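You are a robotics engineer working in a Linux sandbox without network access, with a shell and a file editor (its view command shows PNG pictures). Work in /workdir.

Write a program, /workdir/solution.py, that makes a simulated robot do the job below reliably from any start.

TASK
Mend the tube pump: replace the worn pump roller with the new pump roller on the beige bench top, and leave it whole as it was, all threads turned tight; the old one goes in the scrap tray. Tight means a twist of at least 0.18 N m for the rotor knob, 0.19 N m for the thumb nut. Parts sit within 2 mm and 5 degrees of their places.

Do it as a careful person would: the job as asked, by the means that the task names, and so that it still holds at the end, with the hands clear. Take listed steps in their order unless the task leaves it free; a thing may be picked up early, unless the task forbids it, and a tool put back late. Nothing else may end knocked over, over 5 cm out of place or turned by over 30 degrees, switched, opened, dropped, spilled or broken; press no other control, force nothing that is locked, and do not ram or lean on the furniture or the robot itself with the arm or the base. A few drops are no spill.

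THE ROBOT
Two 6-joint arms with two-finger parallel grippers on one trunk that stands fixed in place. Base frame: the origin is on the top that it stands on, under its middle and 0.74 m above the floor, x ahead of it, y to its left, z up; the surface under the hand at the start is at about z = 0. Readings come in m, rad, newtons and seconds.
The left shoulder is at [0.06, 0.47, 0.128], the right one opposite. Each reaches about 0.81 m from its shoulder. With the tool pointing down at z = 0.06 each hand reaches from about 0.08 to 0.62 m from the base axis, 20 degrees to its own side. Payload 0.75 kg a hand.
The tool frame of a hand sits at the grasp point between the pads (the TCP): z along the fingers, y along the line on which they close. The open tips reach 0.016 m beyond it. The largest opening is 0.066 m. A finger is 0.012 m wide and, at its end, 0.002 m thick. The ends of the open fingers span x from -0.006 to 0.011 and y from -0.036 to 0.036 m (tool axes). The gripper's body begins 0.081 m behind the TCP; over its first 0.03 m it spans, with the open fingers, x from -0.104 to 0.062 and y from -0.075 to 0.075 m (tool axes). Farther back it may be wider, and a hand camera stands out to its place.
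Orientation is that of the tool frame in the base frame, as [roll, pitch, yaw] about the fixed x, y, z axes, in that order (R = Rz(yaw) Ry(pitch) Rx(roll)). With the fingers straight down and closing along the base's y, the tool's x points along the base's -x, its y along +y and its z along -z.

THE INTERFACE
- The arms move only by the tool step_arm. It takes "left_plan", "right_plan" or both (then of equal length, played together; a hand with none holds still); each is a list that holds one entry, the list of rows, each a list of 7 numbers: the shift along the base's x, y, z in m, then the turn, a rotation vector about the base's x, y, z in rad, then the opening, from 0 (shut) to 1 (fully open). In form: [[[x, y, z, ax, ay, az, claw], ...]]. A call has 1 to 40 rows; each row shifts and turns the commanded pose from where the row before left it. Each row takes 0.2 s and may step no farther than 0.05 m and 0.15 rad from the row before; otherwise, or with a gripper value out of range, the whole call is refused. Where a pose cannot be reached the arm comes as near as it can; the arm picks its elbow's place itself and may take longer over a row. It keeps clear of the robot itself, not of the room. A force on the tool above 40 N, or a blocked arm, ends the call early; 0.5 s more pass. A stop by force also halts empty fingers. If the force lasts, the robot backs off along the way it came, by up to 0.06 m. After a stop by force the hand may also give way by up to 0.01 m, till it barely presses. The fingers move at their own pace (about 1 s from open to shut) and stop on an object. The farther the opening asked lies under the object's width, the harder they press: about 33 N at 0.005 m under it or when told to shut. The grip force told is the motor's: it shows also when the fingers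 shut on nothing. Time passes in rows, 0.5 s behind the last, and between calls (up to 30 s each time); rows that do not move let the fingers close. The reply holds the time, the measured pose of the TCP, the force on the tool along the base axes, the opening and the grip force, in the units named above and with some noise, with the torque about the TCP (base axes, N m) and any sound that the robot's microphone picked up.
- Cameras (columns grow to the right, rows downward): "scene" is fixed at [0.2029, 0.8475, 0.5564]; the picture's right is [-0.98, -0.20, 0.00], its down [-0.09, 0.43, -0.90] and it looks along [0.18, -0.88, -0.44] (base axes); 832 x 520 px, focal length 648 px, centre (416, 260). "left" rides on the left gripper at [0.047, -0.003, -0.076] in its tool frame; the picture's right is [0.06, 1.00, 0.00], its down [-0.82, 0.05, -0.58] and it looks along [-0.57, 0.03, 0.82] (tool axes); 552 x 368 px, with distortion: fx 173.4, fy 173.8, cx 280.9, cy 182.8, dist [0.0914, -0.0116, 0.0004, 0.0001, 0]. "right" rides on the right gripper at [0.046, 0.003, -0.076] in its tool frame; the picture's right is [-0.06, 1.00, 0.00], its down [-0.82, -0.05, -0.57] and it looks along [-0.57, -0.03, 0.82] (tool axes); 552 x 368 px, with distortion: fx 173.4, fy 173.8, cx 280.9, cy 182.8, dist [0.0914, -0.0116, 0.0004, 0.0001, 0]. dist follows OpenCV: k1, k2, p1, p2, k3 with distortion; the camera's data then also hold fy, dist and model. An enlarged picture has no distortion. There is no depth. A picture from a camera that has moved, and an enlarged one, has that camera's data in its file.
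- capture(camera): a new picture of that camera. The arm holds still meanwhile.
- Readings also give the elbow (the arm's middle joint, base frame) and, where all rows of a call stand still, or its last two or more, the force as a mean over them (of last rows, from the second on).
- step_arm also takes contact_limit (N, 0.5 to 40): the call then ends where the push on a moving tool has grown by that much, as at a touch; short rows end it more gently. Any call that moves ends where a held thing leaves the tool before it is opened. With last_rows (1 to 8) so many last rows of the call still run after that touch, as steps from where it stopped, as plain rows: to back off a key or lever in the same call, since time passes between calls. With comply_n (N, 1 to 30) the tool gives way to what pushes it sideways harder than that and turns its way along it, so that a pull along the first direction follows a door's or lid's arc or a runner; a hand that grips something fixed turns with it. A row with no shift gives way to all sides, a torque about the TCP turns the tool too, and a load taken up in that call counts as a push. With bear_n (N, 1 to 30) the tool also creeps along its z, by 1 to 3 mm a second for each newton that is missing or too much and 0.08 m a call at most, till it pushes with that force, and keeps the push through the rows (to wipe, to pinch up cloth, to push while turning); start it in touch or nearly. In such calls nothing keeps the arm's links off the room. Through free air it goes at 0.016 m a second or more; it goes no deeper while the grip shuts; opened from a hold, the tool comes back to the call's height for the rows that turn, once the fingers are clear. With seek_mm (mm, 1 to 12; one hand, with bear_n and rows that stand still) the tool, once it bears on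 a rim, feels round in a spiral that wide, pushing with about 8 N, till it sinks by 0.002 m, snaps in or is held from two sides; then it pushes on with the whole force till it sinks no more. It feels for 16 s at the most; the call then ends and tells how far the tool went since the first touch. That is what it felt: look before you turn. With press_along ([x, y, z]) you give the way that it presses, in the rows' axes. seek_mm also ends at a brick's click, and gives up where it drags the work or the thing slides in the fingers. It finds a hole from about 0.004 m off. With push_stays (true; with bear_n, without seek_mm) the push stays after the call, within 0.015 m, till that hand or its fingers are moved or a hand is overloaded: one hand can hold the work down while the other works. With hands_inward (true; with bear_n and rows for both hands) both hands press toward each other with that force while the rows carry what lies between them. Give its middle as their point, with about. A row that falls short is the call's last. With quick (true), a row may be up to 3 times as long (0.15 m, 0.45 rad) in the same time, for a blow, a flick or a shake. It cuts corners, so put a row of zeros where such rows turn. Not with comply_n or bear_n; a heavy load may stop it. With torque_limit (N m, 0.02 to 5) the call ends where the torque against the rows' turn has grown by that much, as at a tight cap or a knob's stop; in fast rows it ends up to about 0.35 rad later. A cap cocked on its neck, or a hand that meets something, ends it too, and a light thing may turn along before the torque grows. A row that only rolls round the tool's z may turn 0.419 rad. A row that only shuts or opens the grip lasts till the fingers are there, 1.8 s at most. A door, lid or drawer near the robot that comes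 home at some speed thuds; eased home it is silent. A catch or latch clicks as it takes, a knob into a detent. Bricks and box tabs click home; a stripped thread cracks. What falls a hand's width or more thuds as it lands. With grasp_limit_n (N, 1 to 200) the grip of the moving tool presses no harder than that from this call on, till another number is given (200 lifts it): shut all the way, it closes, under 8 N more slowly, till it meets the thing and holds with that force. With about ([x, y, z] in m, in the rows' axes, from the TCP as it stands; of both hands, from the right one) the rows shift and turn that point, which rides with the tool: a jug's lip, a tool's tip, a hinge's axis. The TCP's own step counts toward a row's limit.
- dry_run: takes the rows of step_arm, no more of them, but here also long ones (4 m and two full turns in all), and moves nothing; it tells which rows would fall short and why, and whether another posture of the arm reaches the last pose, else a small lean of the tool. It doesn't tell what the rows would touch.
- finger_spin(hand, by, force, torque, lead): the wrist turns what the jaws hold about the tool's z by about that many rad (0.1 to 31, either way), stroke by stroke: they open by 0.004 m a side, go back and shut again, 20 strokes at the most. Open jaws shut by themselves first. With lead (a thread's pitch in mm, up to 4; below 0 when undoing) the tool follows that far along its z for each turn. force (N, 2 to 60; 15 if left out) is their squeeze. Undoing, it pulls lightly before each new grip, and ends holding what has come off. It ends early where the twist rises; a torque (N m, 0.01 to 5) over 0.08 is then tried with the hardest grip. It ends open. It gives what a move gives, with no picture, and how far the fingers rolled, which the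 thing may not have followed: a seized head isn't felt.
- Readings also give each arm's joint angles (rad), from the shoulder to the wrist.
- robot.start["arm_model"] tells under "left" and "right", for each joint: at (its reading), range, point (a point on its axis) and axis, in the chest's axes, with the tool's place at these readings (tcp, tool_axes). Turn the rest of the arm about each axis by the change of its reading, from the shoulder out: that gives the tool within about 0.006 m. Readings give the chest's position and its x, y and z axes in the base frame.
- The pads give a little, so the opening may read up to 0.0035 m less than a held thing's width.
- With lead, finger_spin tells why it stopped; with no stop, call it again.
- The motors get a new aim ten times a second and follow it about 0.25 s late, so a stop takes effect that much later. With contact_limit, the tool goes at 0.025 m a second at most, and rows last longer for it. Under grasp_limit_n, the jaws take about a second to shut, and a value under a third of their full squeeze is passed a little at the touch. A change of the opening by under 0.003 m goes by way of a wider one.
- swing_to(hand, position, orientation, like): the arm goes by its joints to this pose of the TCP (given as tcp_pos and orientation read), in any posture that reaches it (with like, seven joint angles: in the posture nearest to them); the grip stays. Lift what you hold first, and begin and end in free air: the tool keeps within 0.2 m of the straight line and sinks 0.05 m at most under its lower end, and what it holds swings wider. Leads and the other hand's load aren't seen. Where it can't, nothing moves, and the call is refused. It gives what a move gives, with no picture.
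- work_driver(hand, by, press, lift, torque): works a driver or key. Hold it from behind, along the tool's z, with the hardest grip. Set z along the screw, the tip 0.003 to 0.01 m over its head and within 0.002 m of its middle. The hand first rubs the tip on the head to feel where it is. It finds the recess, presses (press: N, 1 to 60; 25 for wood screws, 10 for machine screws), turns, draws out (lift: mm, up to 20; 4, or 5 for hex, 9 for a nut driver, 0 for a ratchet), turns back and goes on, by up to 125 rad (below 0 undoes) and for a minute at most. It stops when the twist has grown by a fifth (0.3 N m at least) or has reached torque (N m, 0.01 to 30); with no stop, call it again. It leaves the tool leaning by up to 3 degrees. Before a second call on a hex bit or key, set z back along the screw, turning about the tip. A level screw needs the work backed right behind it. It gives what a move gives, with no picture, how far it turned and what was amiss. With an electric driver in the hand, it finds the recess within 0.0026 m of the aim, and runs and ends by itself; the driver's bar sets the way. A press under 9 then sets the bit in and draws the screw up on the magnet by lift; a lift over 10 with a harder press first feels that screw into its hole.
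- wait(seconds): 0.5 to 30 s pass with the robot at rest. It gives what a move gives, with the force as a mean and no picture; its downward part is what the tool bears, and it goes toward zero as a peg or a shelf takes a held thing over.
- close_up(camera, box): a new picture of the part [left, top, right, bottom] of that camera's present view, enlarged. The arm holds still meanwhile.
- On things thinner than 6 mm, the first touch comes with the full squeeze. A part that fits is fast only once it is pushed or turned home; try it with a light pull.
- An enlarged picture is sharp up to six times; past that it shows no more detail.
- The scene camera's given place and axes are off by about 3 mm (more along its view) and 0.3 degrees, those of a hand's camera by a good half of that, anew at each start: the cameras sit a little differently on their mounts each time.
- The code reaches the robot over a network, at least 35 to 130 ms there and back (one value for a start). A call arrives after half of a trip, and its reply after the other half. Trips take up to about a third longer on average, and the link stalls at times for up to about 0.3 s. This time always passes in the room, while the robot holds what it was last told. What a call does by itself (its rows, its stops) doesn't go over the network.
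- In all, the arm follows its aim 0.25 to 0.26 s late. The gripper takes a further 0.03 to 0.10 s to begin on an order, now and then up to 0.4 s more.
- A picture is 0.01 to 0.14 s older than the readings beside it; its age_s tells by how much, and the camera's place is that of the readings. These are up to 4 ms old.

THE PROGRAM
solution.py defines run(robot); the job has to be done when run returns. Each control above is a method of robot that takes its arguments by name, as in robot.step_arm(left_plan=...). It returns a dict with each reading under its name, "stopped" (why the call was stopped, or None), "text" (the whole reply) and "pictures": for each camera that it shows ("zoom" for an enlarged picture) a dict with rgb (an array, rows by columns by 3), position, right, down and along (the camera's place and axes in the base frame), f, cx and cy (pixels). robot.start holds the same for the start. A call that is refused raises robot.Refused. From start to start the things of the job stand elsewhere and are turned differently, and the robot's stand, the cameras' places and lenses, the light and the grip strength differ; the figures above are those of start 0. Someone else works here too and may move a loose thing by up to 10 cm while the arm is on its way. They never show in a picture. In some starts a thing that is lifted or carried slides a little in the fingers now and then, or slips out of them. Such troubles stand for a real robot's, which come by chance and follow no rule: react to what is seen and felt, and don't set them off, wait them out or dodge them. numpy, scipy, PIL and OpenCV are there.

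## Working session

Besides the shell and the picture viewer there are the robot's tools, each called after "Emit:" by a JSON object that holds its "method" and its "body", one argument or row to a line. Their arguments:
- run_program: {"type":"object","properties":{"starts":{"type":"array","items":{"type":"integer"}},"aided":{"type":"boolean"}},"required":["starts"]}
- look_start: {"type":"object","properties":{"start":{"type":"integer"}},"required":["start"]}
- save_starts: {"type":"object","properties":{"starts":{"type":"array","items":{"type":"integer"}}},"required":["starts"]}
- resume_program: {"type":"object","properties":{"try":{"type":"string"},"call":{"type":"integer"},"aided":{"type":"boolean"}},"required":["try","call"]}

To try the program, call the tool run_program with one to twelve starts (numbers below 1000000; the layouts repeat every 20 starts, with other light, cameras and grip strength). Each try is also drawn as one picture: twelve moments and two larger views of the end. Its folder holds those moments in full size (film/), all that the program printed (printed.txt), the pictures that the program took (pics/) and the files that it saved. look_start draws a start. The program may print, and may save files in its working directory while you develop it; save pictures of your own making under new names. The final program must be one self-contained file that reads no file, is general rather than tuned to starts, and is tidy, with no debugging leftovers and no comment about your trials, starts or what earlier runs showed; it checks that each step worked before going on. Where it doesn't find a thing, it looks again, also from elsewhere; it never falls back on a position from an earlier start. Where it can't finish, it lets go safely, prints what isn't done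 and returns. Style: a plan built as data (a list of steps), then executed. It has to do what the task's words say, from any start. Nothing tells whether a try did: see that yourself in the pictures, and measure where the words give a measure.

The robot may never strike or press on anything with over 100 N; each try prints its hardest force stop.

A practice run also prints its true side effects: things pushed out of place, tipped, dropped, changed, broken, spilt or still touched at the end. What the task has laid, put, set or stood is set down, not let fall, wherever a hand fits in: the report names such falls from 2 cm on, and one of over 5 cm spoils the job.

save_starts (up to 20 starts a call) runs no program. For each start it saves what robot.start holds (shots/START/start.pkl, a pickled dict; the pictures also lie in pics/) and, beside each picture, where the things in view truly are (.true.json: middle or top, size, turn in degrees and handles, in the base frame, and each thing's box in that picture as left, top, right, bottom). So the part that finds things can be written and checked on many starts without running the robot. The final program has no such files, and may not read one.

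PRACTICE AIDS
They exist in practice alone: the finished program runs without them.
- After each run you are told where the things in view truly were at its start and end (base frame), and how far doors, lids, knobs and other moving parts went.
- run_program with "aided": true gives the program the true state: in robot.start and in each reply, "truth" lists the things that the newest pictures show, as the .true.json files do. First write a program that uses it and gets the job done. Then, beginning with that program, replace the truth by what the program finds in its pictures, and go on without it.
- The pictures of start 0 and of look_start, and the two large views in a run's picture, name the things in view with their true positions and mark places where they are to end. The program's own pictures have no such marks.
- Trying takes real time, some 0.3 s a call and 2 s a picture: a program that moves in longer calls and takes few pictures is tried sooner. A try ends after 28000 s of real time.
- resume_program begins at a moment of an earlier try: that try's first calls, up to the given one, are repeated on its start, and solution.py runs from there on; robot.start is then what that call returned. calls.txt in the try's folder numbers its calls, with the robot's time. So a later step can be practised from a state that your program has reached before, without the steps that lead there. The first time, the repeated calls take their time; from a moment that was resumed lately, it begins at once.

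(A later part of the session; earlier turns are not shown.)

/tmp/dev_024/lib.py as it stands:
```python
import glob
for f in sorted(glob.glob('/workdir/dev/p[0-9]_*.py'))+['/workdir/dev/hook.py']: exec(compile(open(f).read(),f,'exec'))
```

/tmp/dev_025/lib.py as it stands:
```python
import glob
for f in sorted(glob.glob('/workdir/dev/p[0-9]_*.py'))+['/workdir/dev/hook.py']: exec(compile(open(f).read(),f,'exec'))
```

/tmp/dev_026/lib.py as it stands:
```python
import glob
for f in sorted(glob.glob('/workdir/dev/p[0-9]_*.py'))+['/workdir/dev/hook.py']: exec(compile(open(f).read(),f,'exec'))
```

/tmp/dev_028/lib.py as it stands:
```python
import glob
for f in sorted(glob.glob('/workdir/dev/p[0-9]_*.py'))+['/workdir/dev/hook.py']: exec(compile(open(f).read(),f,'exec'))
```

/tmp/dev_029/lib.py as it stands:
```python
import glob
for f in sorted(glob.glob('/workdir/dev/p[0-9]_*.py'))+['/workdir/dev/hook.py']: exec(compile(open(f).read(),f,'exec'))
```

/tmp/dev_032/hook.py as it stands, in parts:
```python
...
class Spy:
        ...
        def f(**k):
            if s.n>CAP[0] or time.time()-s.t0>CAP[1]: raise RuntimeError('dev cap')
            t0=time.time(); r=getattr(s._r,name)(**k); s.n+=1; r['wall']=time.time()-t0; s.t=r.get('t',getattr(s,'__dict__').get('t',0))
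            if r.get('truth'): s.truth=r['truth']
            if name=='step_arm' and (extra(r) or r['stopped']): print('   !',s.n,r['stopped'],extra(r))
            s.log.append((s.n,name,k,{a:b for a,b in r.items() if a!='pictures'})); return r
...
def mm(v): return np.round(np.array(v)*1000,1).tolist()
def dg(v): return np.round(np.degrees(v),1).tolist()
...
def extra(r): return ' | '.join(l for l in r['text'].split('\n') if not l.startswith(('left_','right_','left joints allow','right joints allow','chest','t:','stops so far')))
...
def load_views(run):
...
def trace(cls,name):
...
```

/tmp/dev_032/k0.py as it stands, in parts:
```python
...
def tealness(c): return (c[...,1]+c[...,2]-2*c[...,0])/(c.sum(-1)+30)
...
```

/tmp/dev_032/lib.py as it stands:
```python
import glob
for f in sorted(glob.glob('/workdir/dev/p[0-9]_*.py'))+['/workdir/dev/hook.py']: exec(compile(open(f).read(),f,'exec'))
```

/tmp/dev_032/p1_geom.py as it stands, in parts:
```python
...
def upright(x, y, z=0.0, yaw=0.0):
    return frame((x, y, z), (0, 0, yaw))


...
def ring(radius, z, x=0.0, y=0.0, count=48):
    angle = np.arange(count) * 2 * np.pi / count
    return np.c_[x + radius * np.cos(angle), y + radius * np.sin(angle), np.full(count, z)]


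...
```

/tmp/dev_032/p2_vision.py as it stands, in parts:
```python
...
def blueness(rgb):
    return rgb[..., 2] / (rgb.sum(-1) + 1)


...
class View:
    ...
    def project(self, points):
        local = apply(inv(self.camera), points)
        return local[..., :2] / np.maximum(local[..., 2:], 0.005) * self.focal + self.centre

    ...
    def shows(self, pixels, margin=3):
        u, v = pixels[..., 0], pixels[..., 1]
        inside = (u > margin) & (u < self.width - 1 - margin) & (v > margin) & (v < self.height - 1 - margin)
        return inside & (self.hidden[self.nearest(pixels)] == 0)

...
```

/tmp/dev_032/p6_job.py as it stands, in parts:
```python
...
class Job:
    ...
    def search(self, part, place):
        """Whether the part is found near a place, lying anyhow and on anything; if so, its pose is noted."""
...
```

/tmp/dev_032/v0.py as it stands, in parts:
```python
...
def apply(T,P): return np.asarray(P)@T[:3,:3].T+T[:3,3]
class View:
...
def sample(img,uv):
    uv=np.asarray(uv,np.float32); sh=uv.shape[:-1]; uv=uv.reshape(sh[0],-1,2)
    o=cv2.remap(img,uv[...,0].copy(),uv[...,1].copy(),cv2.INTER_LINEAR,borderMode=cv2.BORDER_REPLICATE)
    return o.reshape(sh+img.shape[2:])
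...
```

```bash
cd /workdir; sed -n '/^SEARCHED knob/,/===== take_off disc/p' runs/032_start263/trace.txt | grep -v "fit_resting\|fit_held" | cut -c1-170 | head -40; cat > tmp/w4.py <<'E'
exec(open('/workdir/dev/lib.py').read())
import sys
log=pickle.load(open(sys.argv[1]+'/log.pkl','rb')); a,b=int(sys.argv[2]),int(sys.argv[3]); s=sys.argv[4]
for n,name,k,r in log:
    if a<=n<=b and s+'_tcp_pos' in r:
        rows=np.array(k.get(s+'_plan',[[[0]*7]])[0]); tot=rows.sum(0)
        print(n,name,len(rows),mm(tot[:3]),dg(tot[3:6]),'claw',round(rows[-1,6],2),'->',mm(r[s+'_tcp_pos']),'F',np.round(r[s+'_ft_force']).tolist(),'T',r[s+'_torque'],'gap',mm(r[s+'_finger_gap']),extra(r)[:80])
E
python3 tmp/w4.py runs/032_start263 418 440 left
```

```text
SEARCHED knob views 102 True seat [0.0, 0.0, 127.2] 0.0
[399-417 t687] find(knob) 
[418-419 t719] sight(left new roller) True F[-0.0, -3.0, 2.0] gap 66.0
[417-419 t719] find(new roller) 
[361-419 t719] look_round() 
STATE look_round_ call 419
===== take_off knob
[419-419 t719] best_grip(knob) 0.1196 left [0.0, 0.0, 22.0] tilt [0.0, 0.0] yaw -90.0
      v103 fit_pump 0.81/298 moved [-0.2, -0.6, 0.2] [0.2, -0.1, -0.0]
   ! 428 stopped in row 12 (left hand): the held thing left the tool; the commanded pose is now the measured one stopped in row 12 (left hand): the held thing left the to
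[423-428 t735] unscrew(left knob) RAISED Trouble the left arm stopped: stopped in row 12 (left hand): the held thing left the tool; the commanded pose is now the measured
[419-428 t735] pick(knob) RAISED Trouble the left arm stopped: stopped in row 12 (left hand): the held thing left the tool; the commanded pose is now the measured one
Trouble: the left arm stopped: stopped in row 12 (left hand): the held thing left the tool; the commanded pose is now the measured one
[428-431 t740] free_hands() 
===== look_round
[462-463 t795] sight(left left nut) True F[-0.0, 2.0, -1.0] gap 66.2
[460-463 t795] find(left nut) 
[465-466 t802] sight(right right nut) True F[-1.0, -3.0, -3.0] gap 66.1
[463-466 t802] find(right nut) 
[468-469 t807] sight(left guard) True F[-2.0, 0.0, -3.0] gap 66.2
[466-469 t807] find(guard) 
[470-471 t810] sight(left new roller) True F[0.0, 3.0, -2.0] gap 66.2
[469-471 t810] find(new roller) 
[431-471 t810] look_round() 
STATE look_round_ call 471
===== take_off knob
[471-471 t810] best_grip(knob) 0.1227 left [0.0, 0.0, 22.0] tilt [0.0, 0.0] yaw -105.0
      v120 fit_pump 0.82/264 moved [0.1, -1.3, -0.6] [0.2, -0.0, -0.0]
    turn left -5.69 True turns 6.09 twist -0.00 at [0.4, -0.2, 15.0] F[-1.0, 1.0, -0.0] gap 26.7
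[484-487 t831] comes_up(left) True F[-2.0, 2.0, -1.0] gap 26.7
[477-487 t831] unscrew(left knob) [-0.4, -0.2, 22.9] tilt [-0.1, 0.1] yaw -6.1 F[-2.0, 2.0, -1.0] gap 26.7
[471-490 t834] pick(knob) left
[490-490 t834] parking_spot(left knob) [200.0, 176.0, 0.0] tilt [0.0, 0.0] yaw 114.6 F[-0.0, 0.0, -2.0] gap 26.6
      clutter 0
[496-501 t849] lower(left knob) -0.0006 F[-1.0, 3.0, 14.0] gap 26.6
[504-505 t852] sight(left knob) True F[-1.0, -1.0, -1.0] gap 47.4
[492-505 t852] set_down(left knob)  F[-1.0, -1.0, -1.0] gap 47.4
STATE take_off_knob call 505
===== take_off disc
418 step_arm 7 [-173.0, -5.3, 0.3] [-1.4, -2.0, -8.0] claw 1.0 -> [106.9, 132.7, 325.5] F [-0.0, -3.0, 2.0] T [0.08, 0.01, -0.02] gap 66.0 
420 step_arm 13 [217.5, -86.3, -150.8] [-3.7, -1.3, 81.6] claw 0.73 -> [323.1, 52.4, 175.3] F [-2.0, 3.0, -1.0] T [-0.03, -0.07, 0.01] gap 47.9 
422 step_arm 1 [0.3, -6.0, -16.6] [-1.0, 0.9, -0.2] claw 0.73 -> [323.1, 45.1, 162.7] F [0.0, -0.0, 1.0] T [0.08, -0.02, -0.01] gap 47.9 
423 step_arm 2 [0.4, 1.1, -19.1] [0.4, 0.5, -0.2] claw 0.73 -> [324.0, 45.5, 142.8] F [0.0, -0.0, 1.0] T [0.05, 0.07, -0.03] gap 47.9 
424 step_arm 10 [0.0, 0.0, 0.0] [13.9, 6.5, -221.7] claw 0.73 -> [325.2, 45.8, 140.4] F [1.0, -2.0, 1.0] T [0.05, 0.06, 0.0] gap 47.9 
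425 step_arm 1 [-1.8, 0.6, 0.0] [0.2, 0.5, 0.0] claw 0.73 -> [324.4, 45.8, 138.8] F [1.0, -1.0, 1.0] T [-0.04, -0.03, -0.02] gap 47.9 
426 step_arm 1 [-1.0, 0.6, -0.0] [0.2, 0.3, 0.2] claw 0.73 -> [323.2, 45.8, 138.3] F [0.0, -1.0, 0.0] T [-0.06, -0.06, -0.01] gap 47.9 
427 step_arm 1 [0.0, 0.0, 0.0] [0.0, 0.0, 0.0] claw 0.0 -> [323.1, 47.3, 138.1] F [2.0, -3.0, 3.0] T [0.01, 0.1, -0.02] gap 26.4 
428 step_arm 14 [0.0, 0.0, 0.9] [-15.7, -11.5, 325.6] claw 0.0 -> [354.5, 65.5, 140.1] F [-0.0, 2.0, -1.0] T [-0.04, -0.04, -0.01] gap 9.9 stopped in row 12 (left hand): the held thing left the tool; the commanded pose 
429 step_arm 1 [0, 0, 0] [0.0, 0.0, 0.0] claw 0 -> [354.2, 65.4, 140.2] F [1.0, 2.0, 0.0] T [0.01, -0.04, 0.02] gap 0.0 
430 step_arm 1 [0.0, 0.0, 0.0] [0.0, 0.0, 0.0] claw 0.44 -> [353.6, 63.8, 140.2] F [-0.0, -1.0, -0.0] T [-0.02, -0.05, 0.03] gap 29.0 
431 step_arm 13 [-1.1, 0.3, 181.2] [-11.3, -7.4, 1.2] claw 0.44 -> [351.0, 62.1, 325.1] F [-3.0, 4.0, -2.0] T [-0.08, -0.05, 0.02] gap 29.0 
432 step_arm 13 [-195.4, 293.2, -4.0] [10.4, 8.3, 1.4] claw 0.44 -> [156.1, 351.4, 327.4] F [0.0, -0.0, 1.0] T [-0.08, -0.02, 0.02] gap 29.0 
433 step_arm 1 [0, 0, 0] [0.0, 0.0, 0.0] claw 0 -> [155.9, 351.6, 327.1] F [-0.0, -1.0, 1.0] T [-0.1, -0.02, 0.02] gap 29.0 
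434 step_arm 1 [0, 0, 0] [0.0, 0.0, 0.0] claw 0 -> [155.9, 351.8, 326.6] F [0.0, -1.0, 0.0] T [-0.09, -0.03, 0.01] gap 29.0 
436 step_arm 1 [0, 0, 0] [0.0, 0.0, 0.0] claw 0 -> [155.6, 352.2, 326.5] F [1.0, -1.0, 0.0] T [-0.07, -0.04, 0.03] gap 29.0 
438 step_arm 1 [0, 0, 0] [0.0, 0.0, 0.0] claw 0 -> [155.6, 352.3, 326.4] F [0.0, -0.0, 1.0] T [-0.03, -0.08, -0.01] gap 29.0 
440 step_arm 1 [0, 0, 0] [0.0, 0.0, 0.0] claw 0 -> [155.4, 352.4, 326.6] F [0.0, 0.0, -0.0] T [-0.06, -0.05, -0.02] gap 29.0 
```

```bash
cd /workdir; python3 - <<'E'
exec(open('/workdir/dev/lib.py').read())
log=pickle.load(open('runs/032_start263/log.pkl','rb'))
for n,name,k,r in log:
    if 419<=n<=429 or 474<=n<=485:
        print(n,name,r.get('left_joint angles'),r.get('left_orientation'),r.get('t'))
    if n in(428,): print(r['text'])
print([ (n) for n,name,k,r in log if name=='swing_to'])
E
python3 tmp/w4.py runs/032_start263 472 487 left
```

```text
419 close_up None None None
420 step_arm [1.045, 0.497, 0.0, 1.037, -0.091, 1.618, 1.03] [3.087, 0.073, 3.13] 723.6
421 close_up None None None
422 step_arm [1.045, 0.506, 0.0, 1.063, -0.072, 1.564, 1.031] [3.112, 0.066, 3.127] 724.6
423 step_arm [1.04, 0.522, 0.0, 1.101, -0.065, 1.522, 1.028] [3.103, 0.054, 3.126] 725.6
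424 step_arm [1.04, 0.525, 0.0, 1.107, -0.073, 1.517, -2.843] [-3.07, -0.014, -0.745] 728.2
425 step_arm [1.04, 0.525, 0.0, 1.112, -0.068, 1.513, -2.845] [-3.073, -0.011, -0.749] 729.0
426 step_arm [1.04, 0.525, 0.0, 1.112, -0.065, 1.515, -2.845] [-3.077, -0.009, -0.747] 729.8
427 step_arm [1.04, 0.525, 0.0, 1.114, -0.063, 1.522, -2.843] [-3.075, 0.0, -0.745] 732.2
428 step_arm [0.974, 0.531, 0.0, 1.1, -0.08, 1.525, 0.941] [3.082, 0.058, 3.103] 735.0
t: 735.0
left_tcp_pos: [0.3545, 0.0655, 0.1401]
left_orientation: [3.082, 0.058, 3.103]
left_ft_force: [-0.2, 1.6, -1.3]
left_torque: [-0.04, -0.04, -0.01]
left_finger_gap: 0.0099
left_grasp_force: 0.0
left_joint angles: [0.974, 0.531, 0.0, 1.1, -0.08, 1.525, 0.941]
left_elbow: [0.1722, 0.3023, 0.3559]
right_tcp_pos: [0.138, -0.352, 0.3268]
right_orientation: [3.135, -0.028, -3.14]
right_ft_force: [0.4, 0.8, 0.8]
right_torque: [-0.01, 0.0, -0.01]
right_finger_gap: 0.0661
right_grasp_force: 0.0
right_joint angles: [0.948, -0.637, 0.0, 1.789, 0.031, 2.0, 0.958]
right_elbow: [-0.02, -0.5752, 0.4053]
left joints allow a turn about the tool's z of: [3.84, -2.094]
chest position: [-0.0002, 0.0, 0.1281]
chest axes: [[1.0, 0.0, 0.0], [0.0, 1.0, 0.0], [0.0, 0.0, 1.0]]
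stopped in row 12 (left hand): the held thing left the tool; the commanded pose is now the measured one
429 step_arm [0.974, 0.531, 0.0, 1.098, -0.082, 1.525, 0.939] [3.082, 0.059, 3.1] 736.0
474 close_up None None None
475 step_arm [1.002, 0.438, 0.0, 1.192, -0.072, 1.517, 1.119] [3.107, 0.063, -3.03] 816.2
476 step_arm [1.0, 0.438, 0.0, 1.196, -0.072, 1.524, 1.121] [3.097, 0.058, -3.025] 817.0
477 step_arm [0.995, 0.438, 0.0, 1.246, -0.072, 1.463, 1.122] [3.105, 0.061, -3.021] 817.9
478 step_arm [0.995, 0.436, 0.0, 1.251, -0.072, 1.459, -2.841] [-3.072, -0.014, -0.703] 820.5
479 step_arm [0.995, 0.436, 0.0, 1.251, -0.07, 1.461, -2.843] [-3.073, -0.014, -0.703] 821.3
480 step_arm [0.995, 0.436, 0.0, 1.251, -0.059, 1.461, -2.854] [-3.084, -0.01, -0.712] 822.0
481 step_arm [0.995, 0.436, 0.0, 1.251, -0.061, 1.463, -2.845] [-3.082, -0.008, -0.705] 822.8
482 step_arm [0.995, 0.436, 0.0, 1.251, -0.065, 1.459, -2.838] [-3.079, -0.014, -0.698] 823.6
483 step_arm [0.995, 0.436, 0.0, 1.251, -0.07, 1.456, -2.838] [-3.075, -0.018, -0.7] 825.7
484 step_arm [0.997, 0.435, 0.0, 1.246, -0.066, 1.461, 2.847] [-3.079, 0.023, -1.298] 829.1
485 step_arm [0.997, 0.435, 0.0, 1.244, -0.066, 1.47, 2.847] [-3.081, 0.028, -1.297] 829.8
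[36, 118, 473, 823, 975, 1005]
472 step_arm 14 [221.6, -54.2, -146.6] [-3.3, -1.4, 89.6] claw 0.73 -> [328.1, 77.2, 172.5] F [-1.0, 3.0, -0.0] T [0.05, 0.08, -0.01] gap 47.5 
473 swing_to 1 [0, 0, 0] [0.0, 0.0, 0.0] claw 0 -> [327.1, 78.9, 173.4] F [-1.0, 3.0, -2.0] T [-0.07, -0.01, 0.01] gap 47.5 
475 step_arm 1 [4.0, -2.8, -15.1] [-2.2, -0.6, 0.1] claw 0.73 -> [330.5, 73.5, 157.5] F [1.0, -2.0, 1.0] T [0.06, 0.0, 0.02] gap 47.5 
476 step_arm 1 [0.3, 2.6, -0.0] [0.7, -0.1, 0.4] claw 0.73 -> [329.8, 75.9, 156.5] F [-0.0, 1.0, -1.0] T [-0.02, -0.07, 0.02] gap 47.5 
477 step_arm 2 [0.9, 0.1, -13.1] [-0.8, -0.2, -0.1] claw 0.73 -> [332.2, 76.8, 141.5] F [1.0, -3.0, 0.0] T [0.04, 0.03, -0.01] gap 47.5 
478 step_arm 10 [0.0, 0.0, 0.0] [16.0, 4.9, -227.0] claw 0.73 -> [332.1, 76.9, 140.2] F [1.0, -2.0, 1.0] T [0.03, 0.04, 0.0] gap 47.5 
479 step_arm 1 [-1.2, -0.7, 0.0] [-0.2, 0.3, 0.0] claw 0.73 -> [331.8, 76.9, 140.3] F [1.0, -1.0, 0.0] T [0.02, -0.01, -0.01] gap 47.5 
480 step_arm 1 [-0.9, -0.7, 0.0] [-0.2, 0.3, -0.0] claw 0.73 -> [329.8, 75.9, 140.2] F [1.0, -2.0, 0.0] T [-0.02, -0.03, -0.01] gap 47.5 
481 step_arm 1 [1.1, 0.4, 0.0] [0.1, -0.3, 0.5] claw 0.73 -> [329.9, 76.5, 140.4] F [-0.0, 2.0, -0.0] T [-0.06, 0.01, -0.02] gap 47.5 
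482 step_arm 1 [1.0, -0.3, 0.0] [-0.1, -0.3, 0.1] claw 0.73 -> [330.8, 76.5, 140.5] F [0.0, -1.0, 1.0] T [0.03, 0.04, 0.02] gap 47.5 
483 step_arm 1 [0.0, 0.0, 0.0] [0.0, 0.0, 0.0] claw 0.0 -> [331.9, 76.2, 140.7] F [1.0, -2.0, -0.0] T [-0.07, 0.03, 0.03] gap 26.7 
484 step_arm 14 [0.0, 0.0, 0.9] [-22.8, -5.0, 325.1] claw 0.0 -> [330.8, 75.7, 142.2] F [-1.0, 1.0, -0.0] T [-0.1, 0.0, -0.01] gap 26.7 
485 step_arm 1 [0.0, 0.0, 2.0] [0.0, 0.0, 0.0] claw 0.0 -> [330.5, 76.8, 143.1] F [-0.0, 2.0, -1.0] T [-0.07, -0.02, -0.01] gap 26.7 
486 step_arm 1 [0.0, 0.0, 2.0] [0.0, 0.0, 0.0] claw 0.0 -> [330.5, 76.5, 144.4] F [-1.0, 2.0, -1.0] T [-0.09, -0.02, -0.03] gap 26.7 
487 step_arm 1 [0.0, 0.0, 2.0] [0.0, 0.0, 0.0] claw 0.0 -> [331.1, 76.7, 146.4] F [-2.0, 2.0, -1.0] T [-0.08, -0.02, 0.0] gap 26.7 
```

```bash
cd /workdir; python3 - <<'E'
exec(open('/workdir/dev/lib.py').read())
import glob
vs=load_views('runs/032_start269'); v=vs[109]
print(v.gains)
for (x,y) in ((200,190),(215,150),(300,150),(330,200),(265,255),(262,175),(160,190),(360,190),(265,80)): 
    c=v.rgb[y,x]; print(x,y,c.round(),round(float(blueness(c)),3),round(float(tealness(c)),3))
# brightest disc / nut tops across runs
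res=[]
for run in sorted(glob.glob('runs/032_*')+glob.glob('runs/026_*')):
    V=pickle.load(open(run+'/views.pkl','rb')); files=sorted(glob.glob(run+'/pics/*_zoom.png'),key=lambda f:int(os.path.basename(f).split('_')[0]))
    L=open(run+'/trace.txt').read().split('\n')
    for i,l in enumerate(L):
        if re.search(r'sight\(\w+ disc\)',l):
            m=re.search(r'v(\d+) fit_resting',L[i-1])
            if not m: continue
            k=int(m[1]); d=V[k]; v=View(dict(rgb=cv2.imread(files[k])[...,::-1],f=d['f'],cx=d['centre'][0]+.5,cy=d['centre'][1]+.5),d['camera'],d['gains'])
            sh=[float(re.search(r'resting ([\d.]+)',x)[1]) for x in L[max(0,i-25):i] if f'v{k} fit_resting' in x]
            fits=[f for f in d.get('fits',[]) if f[0]=='fit_resting']
            if max(sh)<.5: continue
            p=fits[int(np.argmax(sh))][2] if len(fits)==len(sh) else fits[0][2]
            px=v.project(apply(upright(*p[:2,3]),ring(.024,.005))); c=sample(v.rgb,px)[v.shows(px)]
            if len(c): res.append((round(float(np.percentile(c.max(-1),80))),run[-3:],k,max(sh)))
res.sort(); print(res[-14:], len(res), np.percentile([r[0] for r in res],[10,50,90]))
E
```

```text
[0.9896 1.0114 0.9801]
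200 190 [130. 129. 123.] 0.322 -0.015
215 150 [125. 124. 119.] 0.322 -0.016
300 150 [104. 104.  97.] 0.317 -0.02
330 200 [98. 98. 91.] 0.316 -0.021
265 255 [112. 111. 106.] 0.321 -0.018
262 175 [120. 121. 115.] 0.321 -0.009
160 190 [224. 211. 176.] 0.288 -0.093
360 190 [177. 167. 138.] 0.286 -0.096
265 80 [212. 199. 168.] 0.289 -0.093
[(106, '108', 95, 1.0), (107, '109', 80, 0.93), (108, '269', 129, 0.98), (109, '108', 99, 0.99), (112, '264', 154, 0.99), (113, '269', 130, 1.0), (114, '100', 94, 1.0), (114, '274', 85, 1.0), (114, '274', 127, 1.0), (116, '274', 152, 1.0), (117, '277', 202, 0.98), (120, '264', 155, 0.99), (123, '264', 153, 0.62), (127, '269', 109, 0.53)] 122 [ 79.1  91.  106.9]
```

```bash
cd /workdir; wc -l dev/*.py; cat dev/build.sh
```

```text
    27 dev/base0.py
    96 dev/hook.py
    28 dev/k0.py
     2 dev/lib.py
    15 dev/m1.py
    14 dev/m2.py
    67 dev/m3.py
    28 dev/m4.py
    49 dev/m5.py
    16 dev/m6.py
    26 dev/m7.py
   100 dev/p1_geom.py
   328 dev/p2_vision.py
   320 dev/p3_arm.py
    83 dev/p4_bench.py
   209 dev/p5_parts.py
   746 dev/p6_job.py
    41 dev/v0.py
    21 dev/x1.py
    14 dev/x2.py
    40 dev/x3.py
    14 dev/x4.py
    21 dev/x5.py
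    14 dev/x6.py
    41 dev/x7.py
     2 dev/x8.py
  2362 total
# usage: build.sh [statefile stepindex]
cd /workdir; cat dev/p[0-9]_*.py dev/hook.py dev/x3.py > solution.py
if [ -n "$1" ]; then R="execute(robot,restore('$1',robot),PLAN[$2:$3])"; else R="_run(robot)"; fi
python3 - "$R" <<'P'
import sys,ast
s=open('/workdir/solution.py').read().replace('    RESUME','    '+sys.argv[1]); ast.parse(s); open('/workdir/solution.py','w').write(s)
P
date
```

```bash
cd /workdir; cat dev/p1_geom.py dev/p2_vision.py
```

```text
import contextlib
import copy
import re
from dataclasses import dataclass, replace

import cv2
import numpy as np
from scipy.optimize import least_squares
from scipy.spatial.transform import Rotation

inv, norm = np.linalg.inv, np.linalg.norm
UP = np.array([0.0, 0.0, 1.0])


class Trouble(Exception):
    """A step did not work."""


class Moved(Trouble):
    """A loose part is seen to lie otherwise than was thought."""


# ---------------------------------------------------------------- geometry

def frame(place=(0, 0, 0), turn=(0, 0, 0)):
    """Pose matrix from a position and a rotation vector."""
    pose = np.eye(4)
    pose[:3, :3] = cv2.Rodrigues(np.array(turn, float))[0]
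    pose[:3, 3] = place
    return pose


def upright(x, y, z=0.0, yaw=0.0):
    return frame((x, y, z), (0, 0, yaw))


def shifted(pose, shift):
    return frame(shift) @ pose


def at_height(pose, z):
    return shifted(pose, UP * (z - pose[2, 3]))


def swivelled(pose, yaw):
    """The pose, turned where it stands about the vertical."""
    return upright(*pose[:3, 3], yaw) @ shifted(pose, -pose[:3, 3])


def apply(pose, points):
    return np.asarray(points, float) @ pose[:3, :3].T + pose[:3, 3]


def between(start, goal):
    """Shift and rotation vector, along the base axes, that lead from one pose to another."""
    turn = Rotation.from_matrix(goal[:3, :3] @ start[:3, :3].T).as_rotvec()
    return goal[:3, 3] - start[:3, 3], turn


def heading(pose):
    return np.arctan2(pose[1, 0], pose[0, 0])


def tilt(pose):
    return np.arccos(np.clip(pose[2, 2], -1, 1))


def wrapped(angle, period=2 * np.pi):
    return (angle + period / 2) % period - period / 2


def pointing_down(place, yaw=0.0, lean=0.0):
    """Tool pose with the camera facing along `yaw`; `lean` tips the wrist to the camera's side."""
    return frame(place, (0, 0, yaw)) @ frame(turn=(0, -lean, 0)) @ np.diag([-1.0, 1, -1, 1])


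def facing(tool):
    """The yaw along which a tool's camera faces."""
    return np.arctan2(-tool[0, 1], tool[1, 1])


def block(low, high, rounding=0.0):
    """Corner points of a box with rounded edges."""
    ways = np.array([(i, j, 3 - i - j) for i in range(4) for j in range(4 - i)], float)
    ways /= norm(ways, axis=1, keepdims=True)
    middle, half = np.add(low, high) / 2, np.subtract(high, low) / 2
    signs = [(x, y, z) for x in (-1, 1) for y in (-1, 1) for z in (-1, 1)]
    return np.vstack([middle + np.array(s) * (half - rounding + rounding * ways) for s in signs])


def ring(radius, z, x=0.0, y=0.0, count=48):
    angle = np.arange(count) * 2 * np.pi / count
    return np.c_[x + radius * np.cos(angle), y + radius * np.sin(angle), np.full(count, z)]


def drum(radius, foot, top, bevel=0.0, x=0.0, y=0.0):
    """Corner points of an upright cylinder with bevelled rims."""
    rims = ((radius - bevel, foot), (radius, foot + bevel), (radius, top - bevel), (radius - bevel, top))
    return np.vstack([ring(r, z, x, y) for r, z in rims])


# ---------------------------------------------------------------- fitting outlines to pictures

BENCH_COLOUR = np.array([190.0, 178.0, 148.0])
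HAZE = np.array([49.0, 58.0, 58.0])    # the light that the clear guard adds to what is seen through it
FINGER_TIP = np.array([(0.01325, 0.0235, -0.02), (0.00835, 0.0016, 0.016), (0.00835, -0.0001, 0.016),
                       (-0.00167, -0.0001, 0.016), (-0.01115, 0.0025, -0.01)])
FINGER_BACK = np.array([(-0.024, 0.006, -0.045), (-0.024, 0.045, -0.045), (0.015, 0.045, -0.035)])


def tealness(rgb):
    return (rgb[..., 1] + rgb[..., 2] - 2 * rgb[..., 0]) / (rgb.sum(-1) + 30)


def redness(rgb):
    return (rgb[..., 0] - rgb[..., 1]) / (rgb.sum(-1) + 30)


def blueness(rgb):
    return rgb[..., 2] / (rgb.sum(-1) + 1)


def off_beige(rgb):
    """How far a colour's hue lies from the bench's."""
    return norm(rgb / (rgb.sum(-1, keepdims=True) + 1) - BENCH_COLOUR / BENCH_COLOUR.sum(), axis=-1)


def is_beige(rgb):
    return (off_beige(rgb) < 0.022) & (rgb.sum(-1) > 0.45 * BENCH_COLOUR.sum())


def is_red(rgb):
    return (redness(rgb) > 0.17) & (rgb[..., 1] < 1.25 * rgb[..., 2])


def is_black(rgb):
    return (rgb.max(-1) < np.where(blueness(rgb) > 0.29, 105, 60)) & (abs(tealness(rgb)) < 0.15)


def is_orange(rgb):
    return (redness(rgb) > 0.13) & (rgb[..., 1] > 1.25 * rgb[..., 2]) & (rgb[..., 0] > 120)


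def is_brown(rgb):
    return (redness(rgb) > 0.055) & (rgb[..., 1] > 1.15 * rgb[..., 2]) & (rgb[..., 0] < 160)


def is_tinted(rgb):
    return (tealness(rgb) > -0.068) & (tealness(rgb) < 0.2) & (rgb.max(-1) > 80) & (rgb.max(-1) < 215)


def is_white(rgb):
    return (blueness(rgb) > 0.308) & (abs(tealness(rgb)) < 0.06) & (rgb.min(-1) > 130)


def sample(image, pixels):
    grid = np.asarray(pixels, np.float32).reshape(len(pixels), -1, 2)
    found = cv2.remap(image, grid, None, cv2.INTER_LINEAR, borderMode=cv2.BORDER_REPLICATE)
    return found.reshape(pixels.shape[:-1] + image.shape[2:])


class View:
    """An undistorted picture with the pose of its camera."""

    def __init__(self, picture, camera, gains):
        self.rgb = (picture["rgb"] * gains).astype(np.float32)
        self.height, self.width = self.rgb.shape[:2]
        self.focal = picture["f"]
        self.centre = np.array([picture["cx"], picture["cy"]]) - 0.5
        self.camera = camera
        self.hidden = np.zeros((self.height, self.width), np.uint8)

    def project(self, points):
        local = apply(inv(self.camera), points)
        return local[..., :2] / np.maximum(local[..., 2:], 0.005) * self.focal + self.centre

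    def on_level(self, pixels, z):
        """Where the rays through these pixels meet the level z."""
        flat = (np.asarray(pixels, float) - self.centre) / self.focal
        rays = np.concatenate([flat, np.ones_like(flat[..., :1])], -1) @ self.camera[:3, :3].T
        return self.camera[:3, 3] + rays * (z - self.camera[2, 3]) / np.minimum(rays[..., 2:], -1e-3)

    def nearest(self, pixels):
        """Row and column of the pixel nearest to each of these."""
        columns, rows = np.moveaxis(np.clip(pixels + 0.5, 0, (self.width - 1, self.height - 1)).astype(int), -1, 0)
        return rows, columns

    def shows(self, pixels, margin=3):
        u, v = pixels[..., 0], pixels[..., 1]
        inside = (u > margin) & (u < self.width - 1 - margin) & (v > margin) & (v < self.height - 1 - margin)
        return inside & (self.hidden[self.nearest(pixels)] == 0)

    def cover(self, points, grow=0):
        """Mask of the pixels that a convex body takes up."""
        mask = np.zeros_like(self.hidden)
        hull = cv2.convexHull(np.clip(self.project(points), -5000, 5000).round().astype(np.int32))
        cv2.fillConvexPoly(mask, hull, 1)
        if grow:
            cv2.polylines(mask, [hull], True, int(grow > 0), 2 * abs(grow))
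        return mask

    def hide(self, points, grow=4):
        self.hidden |= self.cover(points, grow)

    def outline(self, points, spacing=4.0):
        """Points along the silhouette of a convex body, with their outward normals in the picture."""
        pixels = self.project(points)
        first = cv2.convexHull(pixels.astype(np.float32), returnPoints=False)[:, 0]
        second = np.roll(first, -1)
        sides = pixels[second] - pixels[first]
        lengths = norm(sides, axis=1) + 1e-9
        marks = np.r_[0, np.cumsum(lengths)]
        along = np.arange(0, min(marks[-1], 20000) - 1e-6, spacing)
        side = np.searchsorted(marks, along, side="right") - 1
        share = ((along - marks[side]) / lengths[side])[:, None]
        normals = np.c_[sides[side, 1], -sides[side, 0]] / lengths[side, None]
        return points[first[side]] * (1 - share) + points[second[side]] * share, normals


# Edge rules: from the colours just inside and just outside of an edge, how well it suits a body.

def teal_on_white(inner, outer):
    suits = (tealness(inner) > 0.07) & (tealness(outer) < tealness(inner) - 0.04)
    return (outer[..., 0] - inner[..., 0]) * suits


def white_on_teal(inner, outer):
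    return teal_on_white(outer, inner)


def dark(inner, outer):
    contrast = np.maximum(outer.max(-1) - inner.max(-1), 200 * (tealness(outer) - tealness(inner)))
    return contrast * (inner.max(-1) < 125) * (tealness(inner) < 0.1)


def brown(inner, outer):
    return dark(0.7 * inner, 0.7 * outer) / 0.7


def orange(inner, outer):
    return 400 * (redness(inner) - redness(outer)) * (redness(inner) > 0.09)


def tinted(inner, outer):
    return 900 * (np.minimum(tealness(inner), 0) - np.minimum(tealness(outer), 0))


def hazy(inner, outer):
    haze = inner - 0.56 * outer
    glow = np.clip(haze @ HAZE / (HAZE @ HAZE), 0.6, 1.3)[..., None]
    return np.maximum(tinted(inner, outer), norm(inner - outer, axis=-1) - 1.5 * norm(haze - glow * HAZE, axis=-1))


def white(inner, outer):
    return 0.5 * (inner[..., 2] - outer[..., 2]) + 0.4 * tinted(inner, outer)


def find_edges(view, pixels, normals, rule, reach):
    """Offset along each normal to the best edge within reach, and that edge's strength."""
    steps = np.arange(-reach - 4, reach + 4.1, 0.5)
    line = pixels[:, None] + normals[:, None] * steps[None, :, None]
    across = normals[:, None, ::-1] * (-1, 1)
    colours = sum(sample(view.rgb, line + k * across) for k in (-1, 0, 1)) / 3
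    wide = rule(colours[:, :-8], colours[:, 8:])
    steps = steps[4:-4]
    sharp = norm(colours[:, 6:-2] - colours[:, 2:-6], axis=-1)
    score = np.sqrt(np.maximum(wide, 0) * sharp) * (1 - 0.4 * (steps / (reach + 2)) ** 2)
    best, row = np.argmax(score[:, 4:-4], axis=1) + 4, np.arange(len(pixels))
    near = best[:, None] + np.arange(-2, 3)
    peak = near[row, np.argmax(sharp[row[:, None], near], axis=1)]
    before, at, after = (sharp[row, peak + k] for k in (-2, 0, 2))
    fine = np.clip(0.5 * (before - after) / np.minimum(before - 2 * at + after, -1e-6), -0.6, 0.6)
    return steps[peak] + fine, wide[row, best]


class Silhouette:
    """Edge source for a thing made of convex bodies.

    An upright hole (radius, top, x, y) shows only clear of the bench, where the one rim is seen through the other.
    """

    def __init__(self, rule, *bodies, holes=()):
        self.rule, self.bodies, self.holes = rule, bodies, holes

    def __call__(self, view, pose):
        placed = [apply(pose, points) for points in self.bodies]
        for points in placed:
            rim, normals = view.outline(points)
            pixels = view.project(rim)
            keep = view.shows(pixels)
            for other in placed:
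                if other is not points:
                    keep &= sample(view.cover(other, 2), pixels) == 0
            yield rim[keep], normals[keep], self.rule
        for radius, top, x, y in self.holes if pose[2, 3] > 0.02 else ():
            rims = [apply(pose, ring(radius, z, x, y)) for z in (0, top)]
            for near, far in (rims, rims[::-1]):
                rim, normals = view.outline(near, 3)
                pixels = view.project(rim)
                keep = view.shows(pixels) & (sample(view.cover(far), pixels) > 0)
                yield rim[keep], -normals[keep], self.rule


def finger_edges(gap):
    """Edge source for the two fingertips, in the tool's frame."""
    def source(view, pose):
        for side in (-1, 1):
            corners = apply(pose, (FINGER_TIP + (0, gap / 2, 0)) * (1, side, 1))
            pixels = view.project(corners)
            for first, low, high in ((0, 0.5, 0.9), (2, 0.15, 0.85), (3, 0.1, 0.6)):
                way = pixels[first + 1] - pixels[first]
                normal = side * np.array([-way[1], way[0]]) / norm(way)
                share = np.linspace(low, high, 16)[:, None]
                yield corners[first] + share * (corners[first + 1] - corners[first]), np.tile(normal, (16, 1)), dark
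    return source


class Fit:
    """A body's pose, refined until its edges lie on those in the pictures.

    `freedom` holds how far the pose may be off along and about its own axes. `share` is the part
    of the visible outline that was found in place, `count` the number of those edge points.
    """

    def __init__(self, views, source, pose, freedom, reaches=(8, 5, 3, 2), strength=14):
        freedom = np.maximum(freedom, 1e-7)
        self.pose, self.share, self.count = pose, 0.0, 0
        change = np.zeros(6)
        for reach in reaches:
            slopes, offsets, total = [np.zeros((0, 6))], [np.zeros(0)], 0
            for view in views:
                for points, normals, rule in source(view, self.pose):
                    if len(points):
                        offset, found = find_edges(view, view.project(points), normals, rule, reach)
                        slopes.append(self._slopes(view, points, normals)[found > strength])
                        offsets.append(offset[found > strength])
                        total += len(points)
            slopes, offsets, step = np.vstack(slopes), np.concatenate(offsets), np.zeros(6)
            for width in np.linspace(reach, 0.3 + reach / 8, 6):
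                weights = 1 / (1 + ((offsets - slopes @ step) / width) ** 2) ** 2
                stiffness = slopes.T @ (slopes * weights[:, None]) + np.diag(freedom ** -2.0)
                step = np.linalg.solve(stiffness, slopes.T @ (weights * offsets) - change / freedom ** 2)
            change += step
            self.pose = self.pose @ frame(step[:3], step[3:])
            self.count = int(np.sum(abs(offsets - slopes @ step) < 1.2))
            self.share = self.count / max(total, 1)

    def _slopes(self, view, points, normals):
        """How far each edge point moves along its normal as the pose changes."""
        local = apply(inv(view.camera), points)
        flat = local[:, :2] / local[:, 2:]
        pull = np.c_[normals, -np.sum(normals * flat, axis=1)] * view.focal / local[:, 2:]
        pull = pull @ view.camera[:3, :3].T @ self.pose[:3, :3]
        return np.c_[pull, np.cross(apply(inv(self.pose), points), pull)]



# ---------------------------------------------------------------- searching pictures for a thing in any pose

CORNER_WAYS, NORMALS = (ring(1, 0, count=32)[first::2, :2].astype(np.float32) for first in (0, 1))


class Evidence:
    """How much each pixel of a view looks like a thing's outline, for each way that the outline may face."""

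    def __init__(self, view, edges, colour):
        self.view, self.bodies = view, [np.float32(body[::4].T) for body in edges.bodies]
        self.colour = cv2.blur(np.float32(colour(view.rgb)), (5, 5))
        self.pixels = np.dstack(np.meshgrid(np.arange(view.width), np.arange(view.height)))
        beside = [sample(cv2.GaussianBlur(view.rgb, (0, 0), 0.8), self.pixels + 2 * normal) for normal in NORMALS]
        self.distances = []
        for index in range(len(NORMALS)):
            outer, left, inner, right = (beside[index - turn] for turn in (0, 4, 8, 12))
            edge = (edges.rule(inner, outer) > 14) & (2 * norm(left - right, axis=-1) < norm(inner - outer, axis=-1))
            self.distances.append(cv2.distanceTransform(np.uint8(~edge | (view.hidden > 0)), cv2.DIST_L2, 3))

    def vote(self, points):
        """How far the view shows the thing's colour at each of these points."""
        pixels = self.view.project(points)
        return np.where(self.view.shows(pixels), self.colour[self.view.nearest(pixels)], 0.3)

    def maps(self, blur):
        """The worth of an outline at each pixel: near a fitting edge, in little clutter, with the colour inside."""
        width, maps = blur * self.view.focal, []
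        for normal, distance in zip(NORMALS, self.distances):
            near = np.maximum(1 - distance / width, 0)
            colour = sample(self.colour, self.pixels - normal * (width / 2 + 3))
            maps.append(near - 0.5 * cv2.blur(near, (int(4 * width + 15),) * 2) - 0.3 * (1 - colour))
        return np.where(self.view.shows(self.pixels), maps, 0.1)

    def polygon(self, body, poses):
        """The corners of a convex body's outline in the picture, for each of many poses."""
        local = np.float32(inv(self.view.camera) @ poses)
        points = local[:, :3, :3] @ body + local[:, :3, 3:]
        flat = points[:, :2] / np.maximum(points[:, 2:], 0.005)
        corners = np.take_along_axis(flat, np.argmax(CORNER_WAYS @ flat, axis=2)[:, None], 2).swapaxes(1, 2)
        return corners * self.view.focal + self.view.centre

    def likeness(self, poses, blur):
        """The mean worth of the thing's outline in each of many poses."""
        maps, scores = self.maps(blur), []
        for batch in np.array_split(poses, len(poses) // 1000 + 1):
            polygons, worth, length = [self.polygon(body, batch) for body in self.bodies], 0, 0
            for corners in polygons:
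                sides = np.roll(corners, -1, axis=1) - corners
                pixels = corners + np.linspace(0.1, 0.9, 5)[:, None, None, None] * sides
                weights = np.broadcast_to(norm(sides, axis=-1), pixels.shape[:-1])
                for other in polygons:
                    if other is not corners:
                        weights = weights * np.any(pixels @ CORNER_WAYS.T > np.sum(other * CORNER_WAYS, -1)[:, None], -1)
                worth += np.sum(weights * maps[(np.arange(len(NORMALS)), *self.view.nearest(pixels))], axis=(0, 2))
                length += np.sum(weights, axis=(0, 2))
            scores.append(worth / length)
        return np.concatenate(scores)


def climb(score, places, turns, stride, rng, climbers=200, tries=20):
    """The best (score, place, turn) reached from the likeliest of many starts, by ever finer random steps."""
    best = np.argsort(-score(places, turns, 0.03))[:climbers]
    for spread in np.geomspace(1, 0.15, 10):
        steps = spread * rng.normal(size=(climbers * tries, 6)) * rng.random((climbers * tries, 1))
        steps[::tries] = 0
        starts = np.repeat(best, tries)
        places, turns = places[starts] + stride * steps[:, :3], Rotation.from_rotvec(0.35 * steps[:, 3:]) * turns[starts]
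        scores = score(places, turns, 0.003 + 0.027 * spread)
        best = scores.reshape(climbers, tries).argmax(1) + tries * np.arange(climbers)
    top = int(scores.argmax())
    return scores[top], places[top], turns[top]
```

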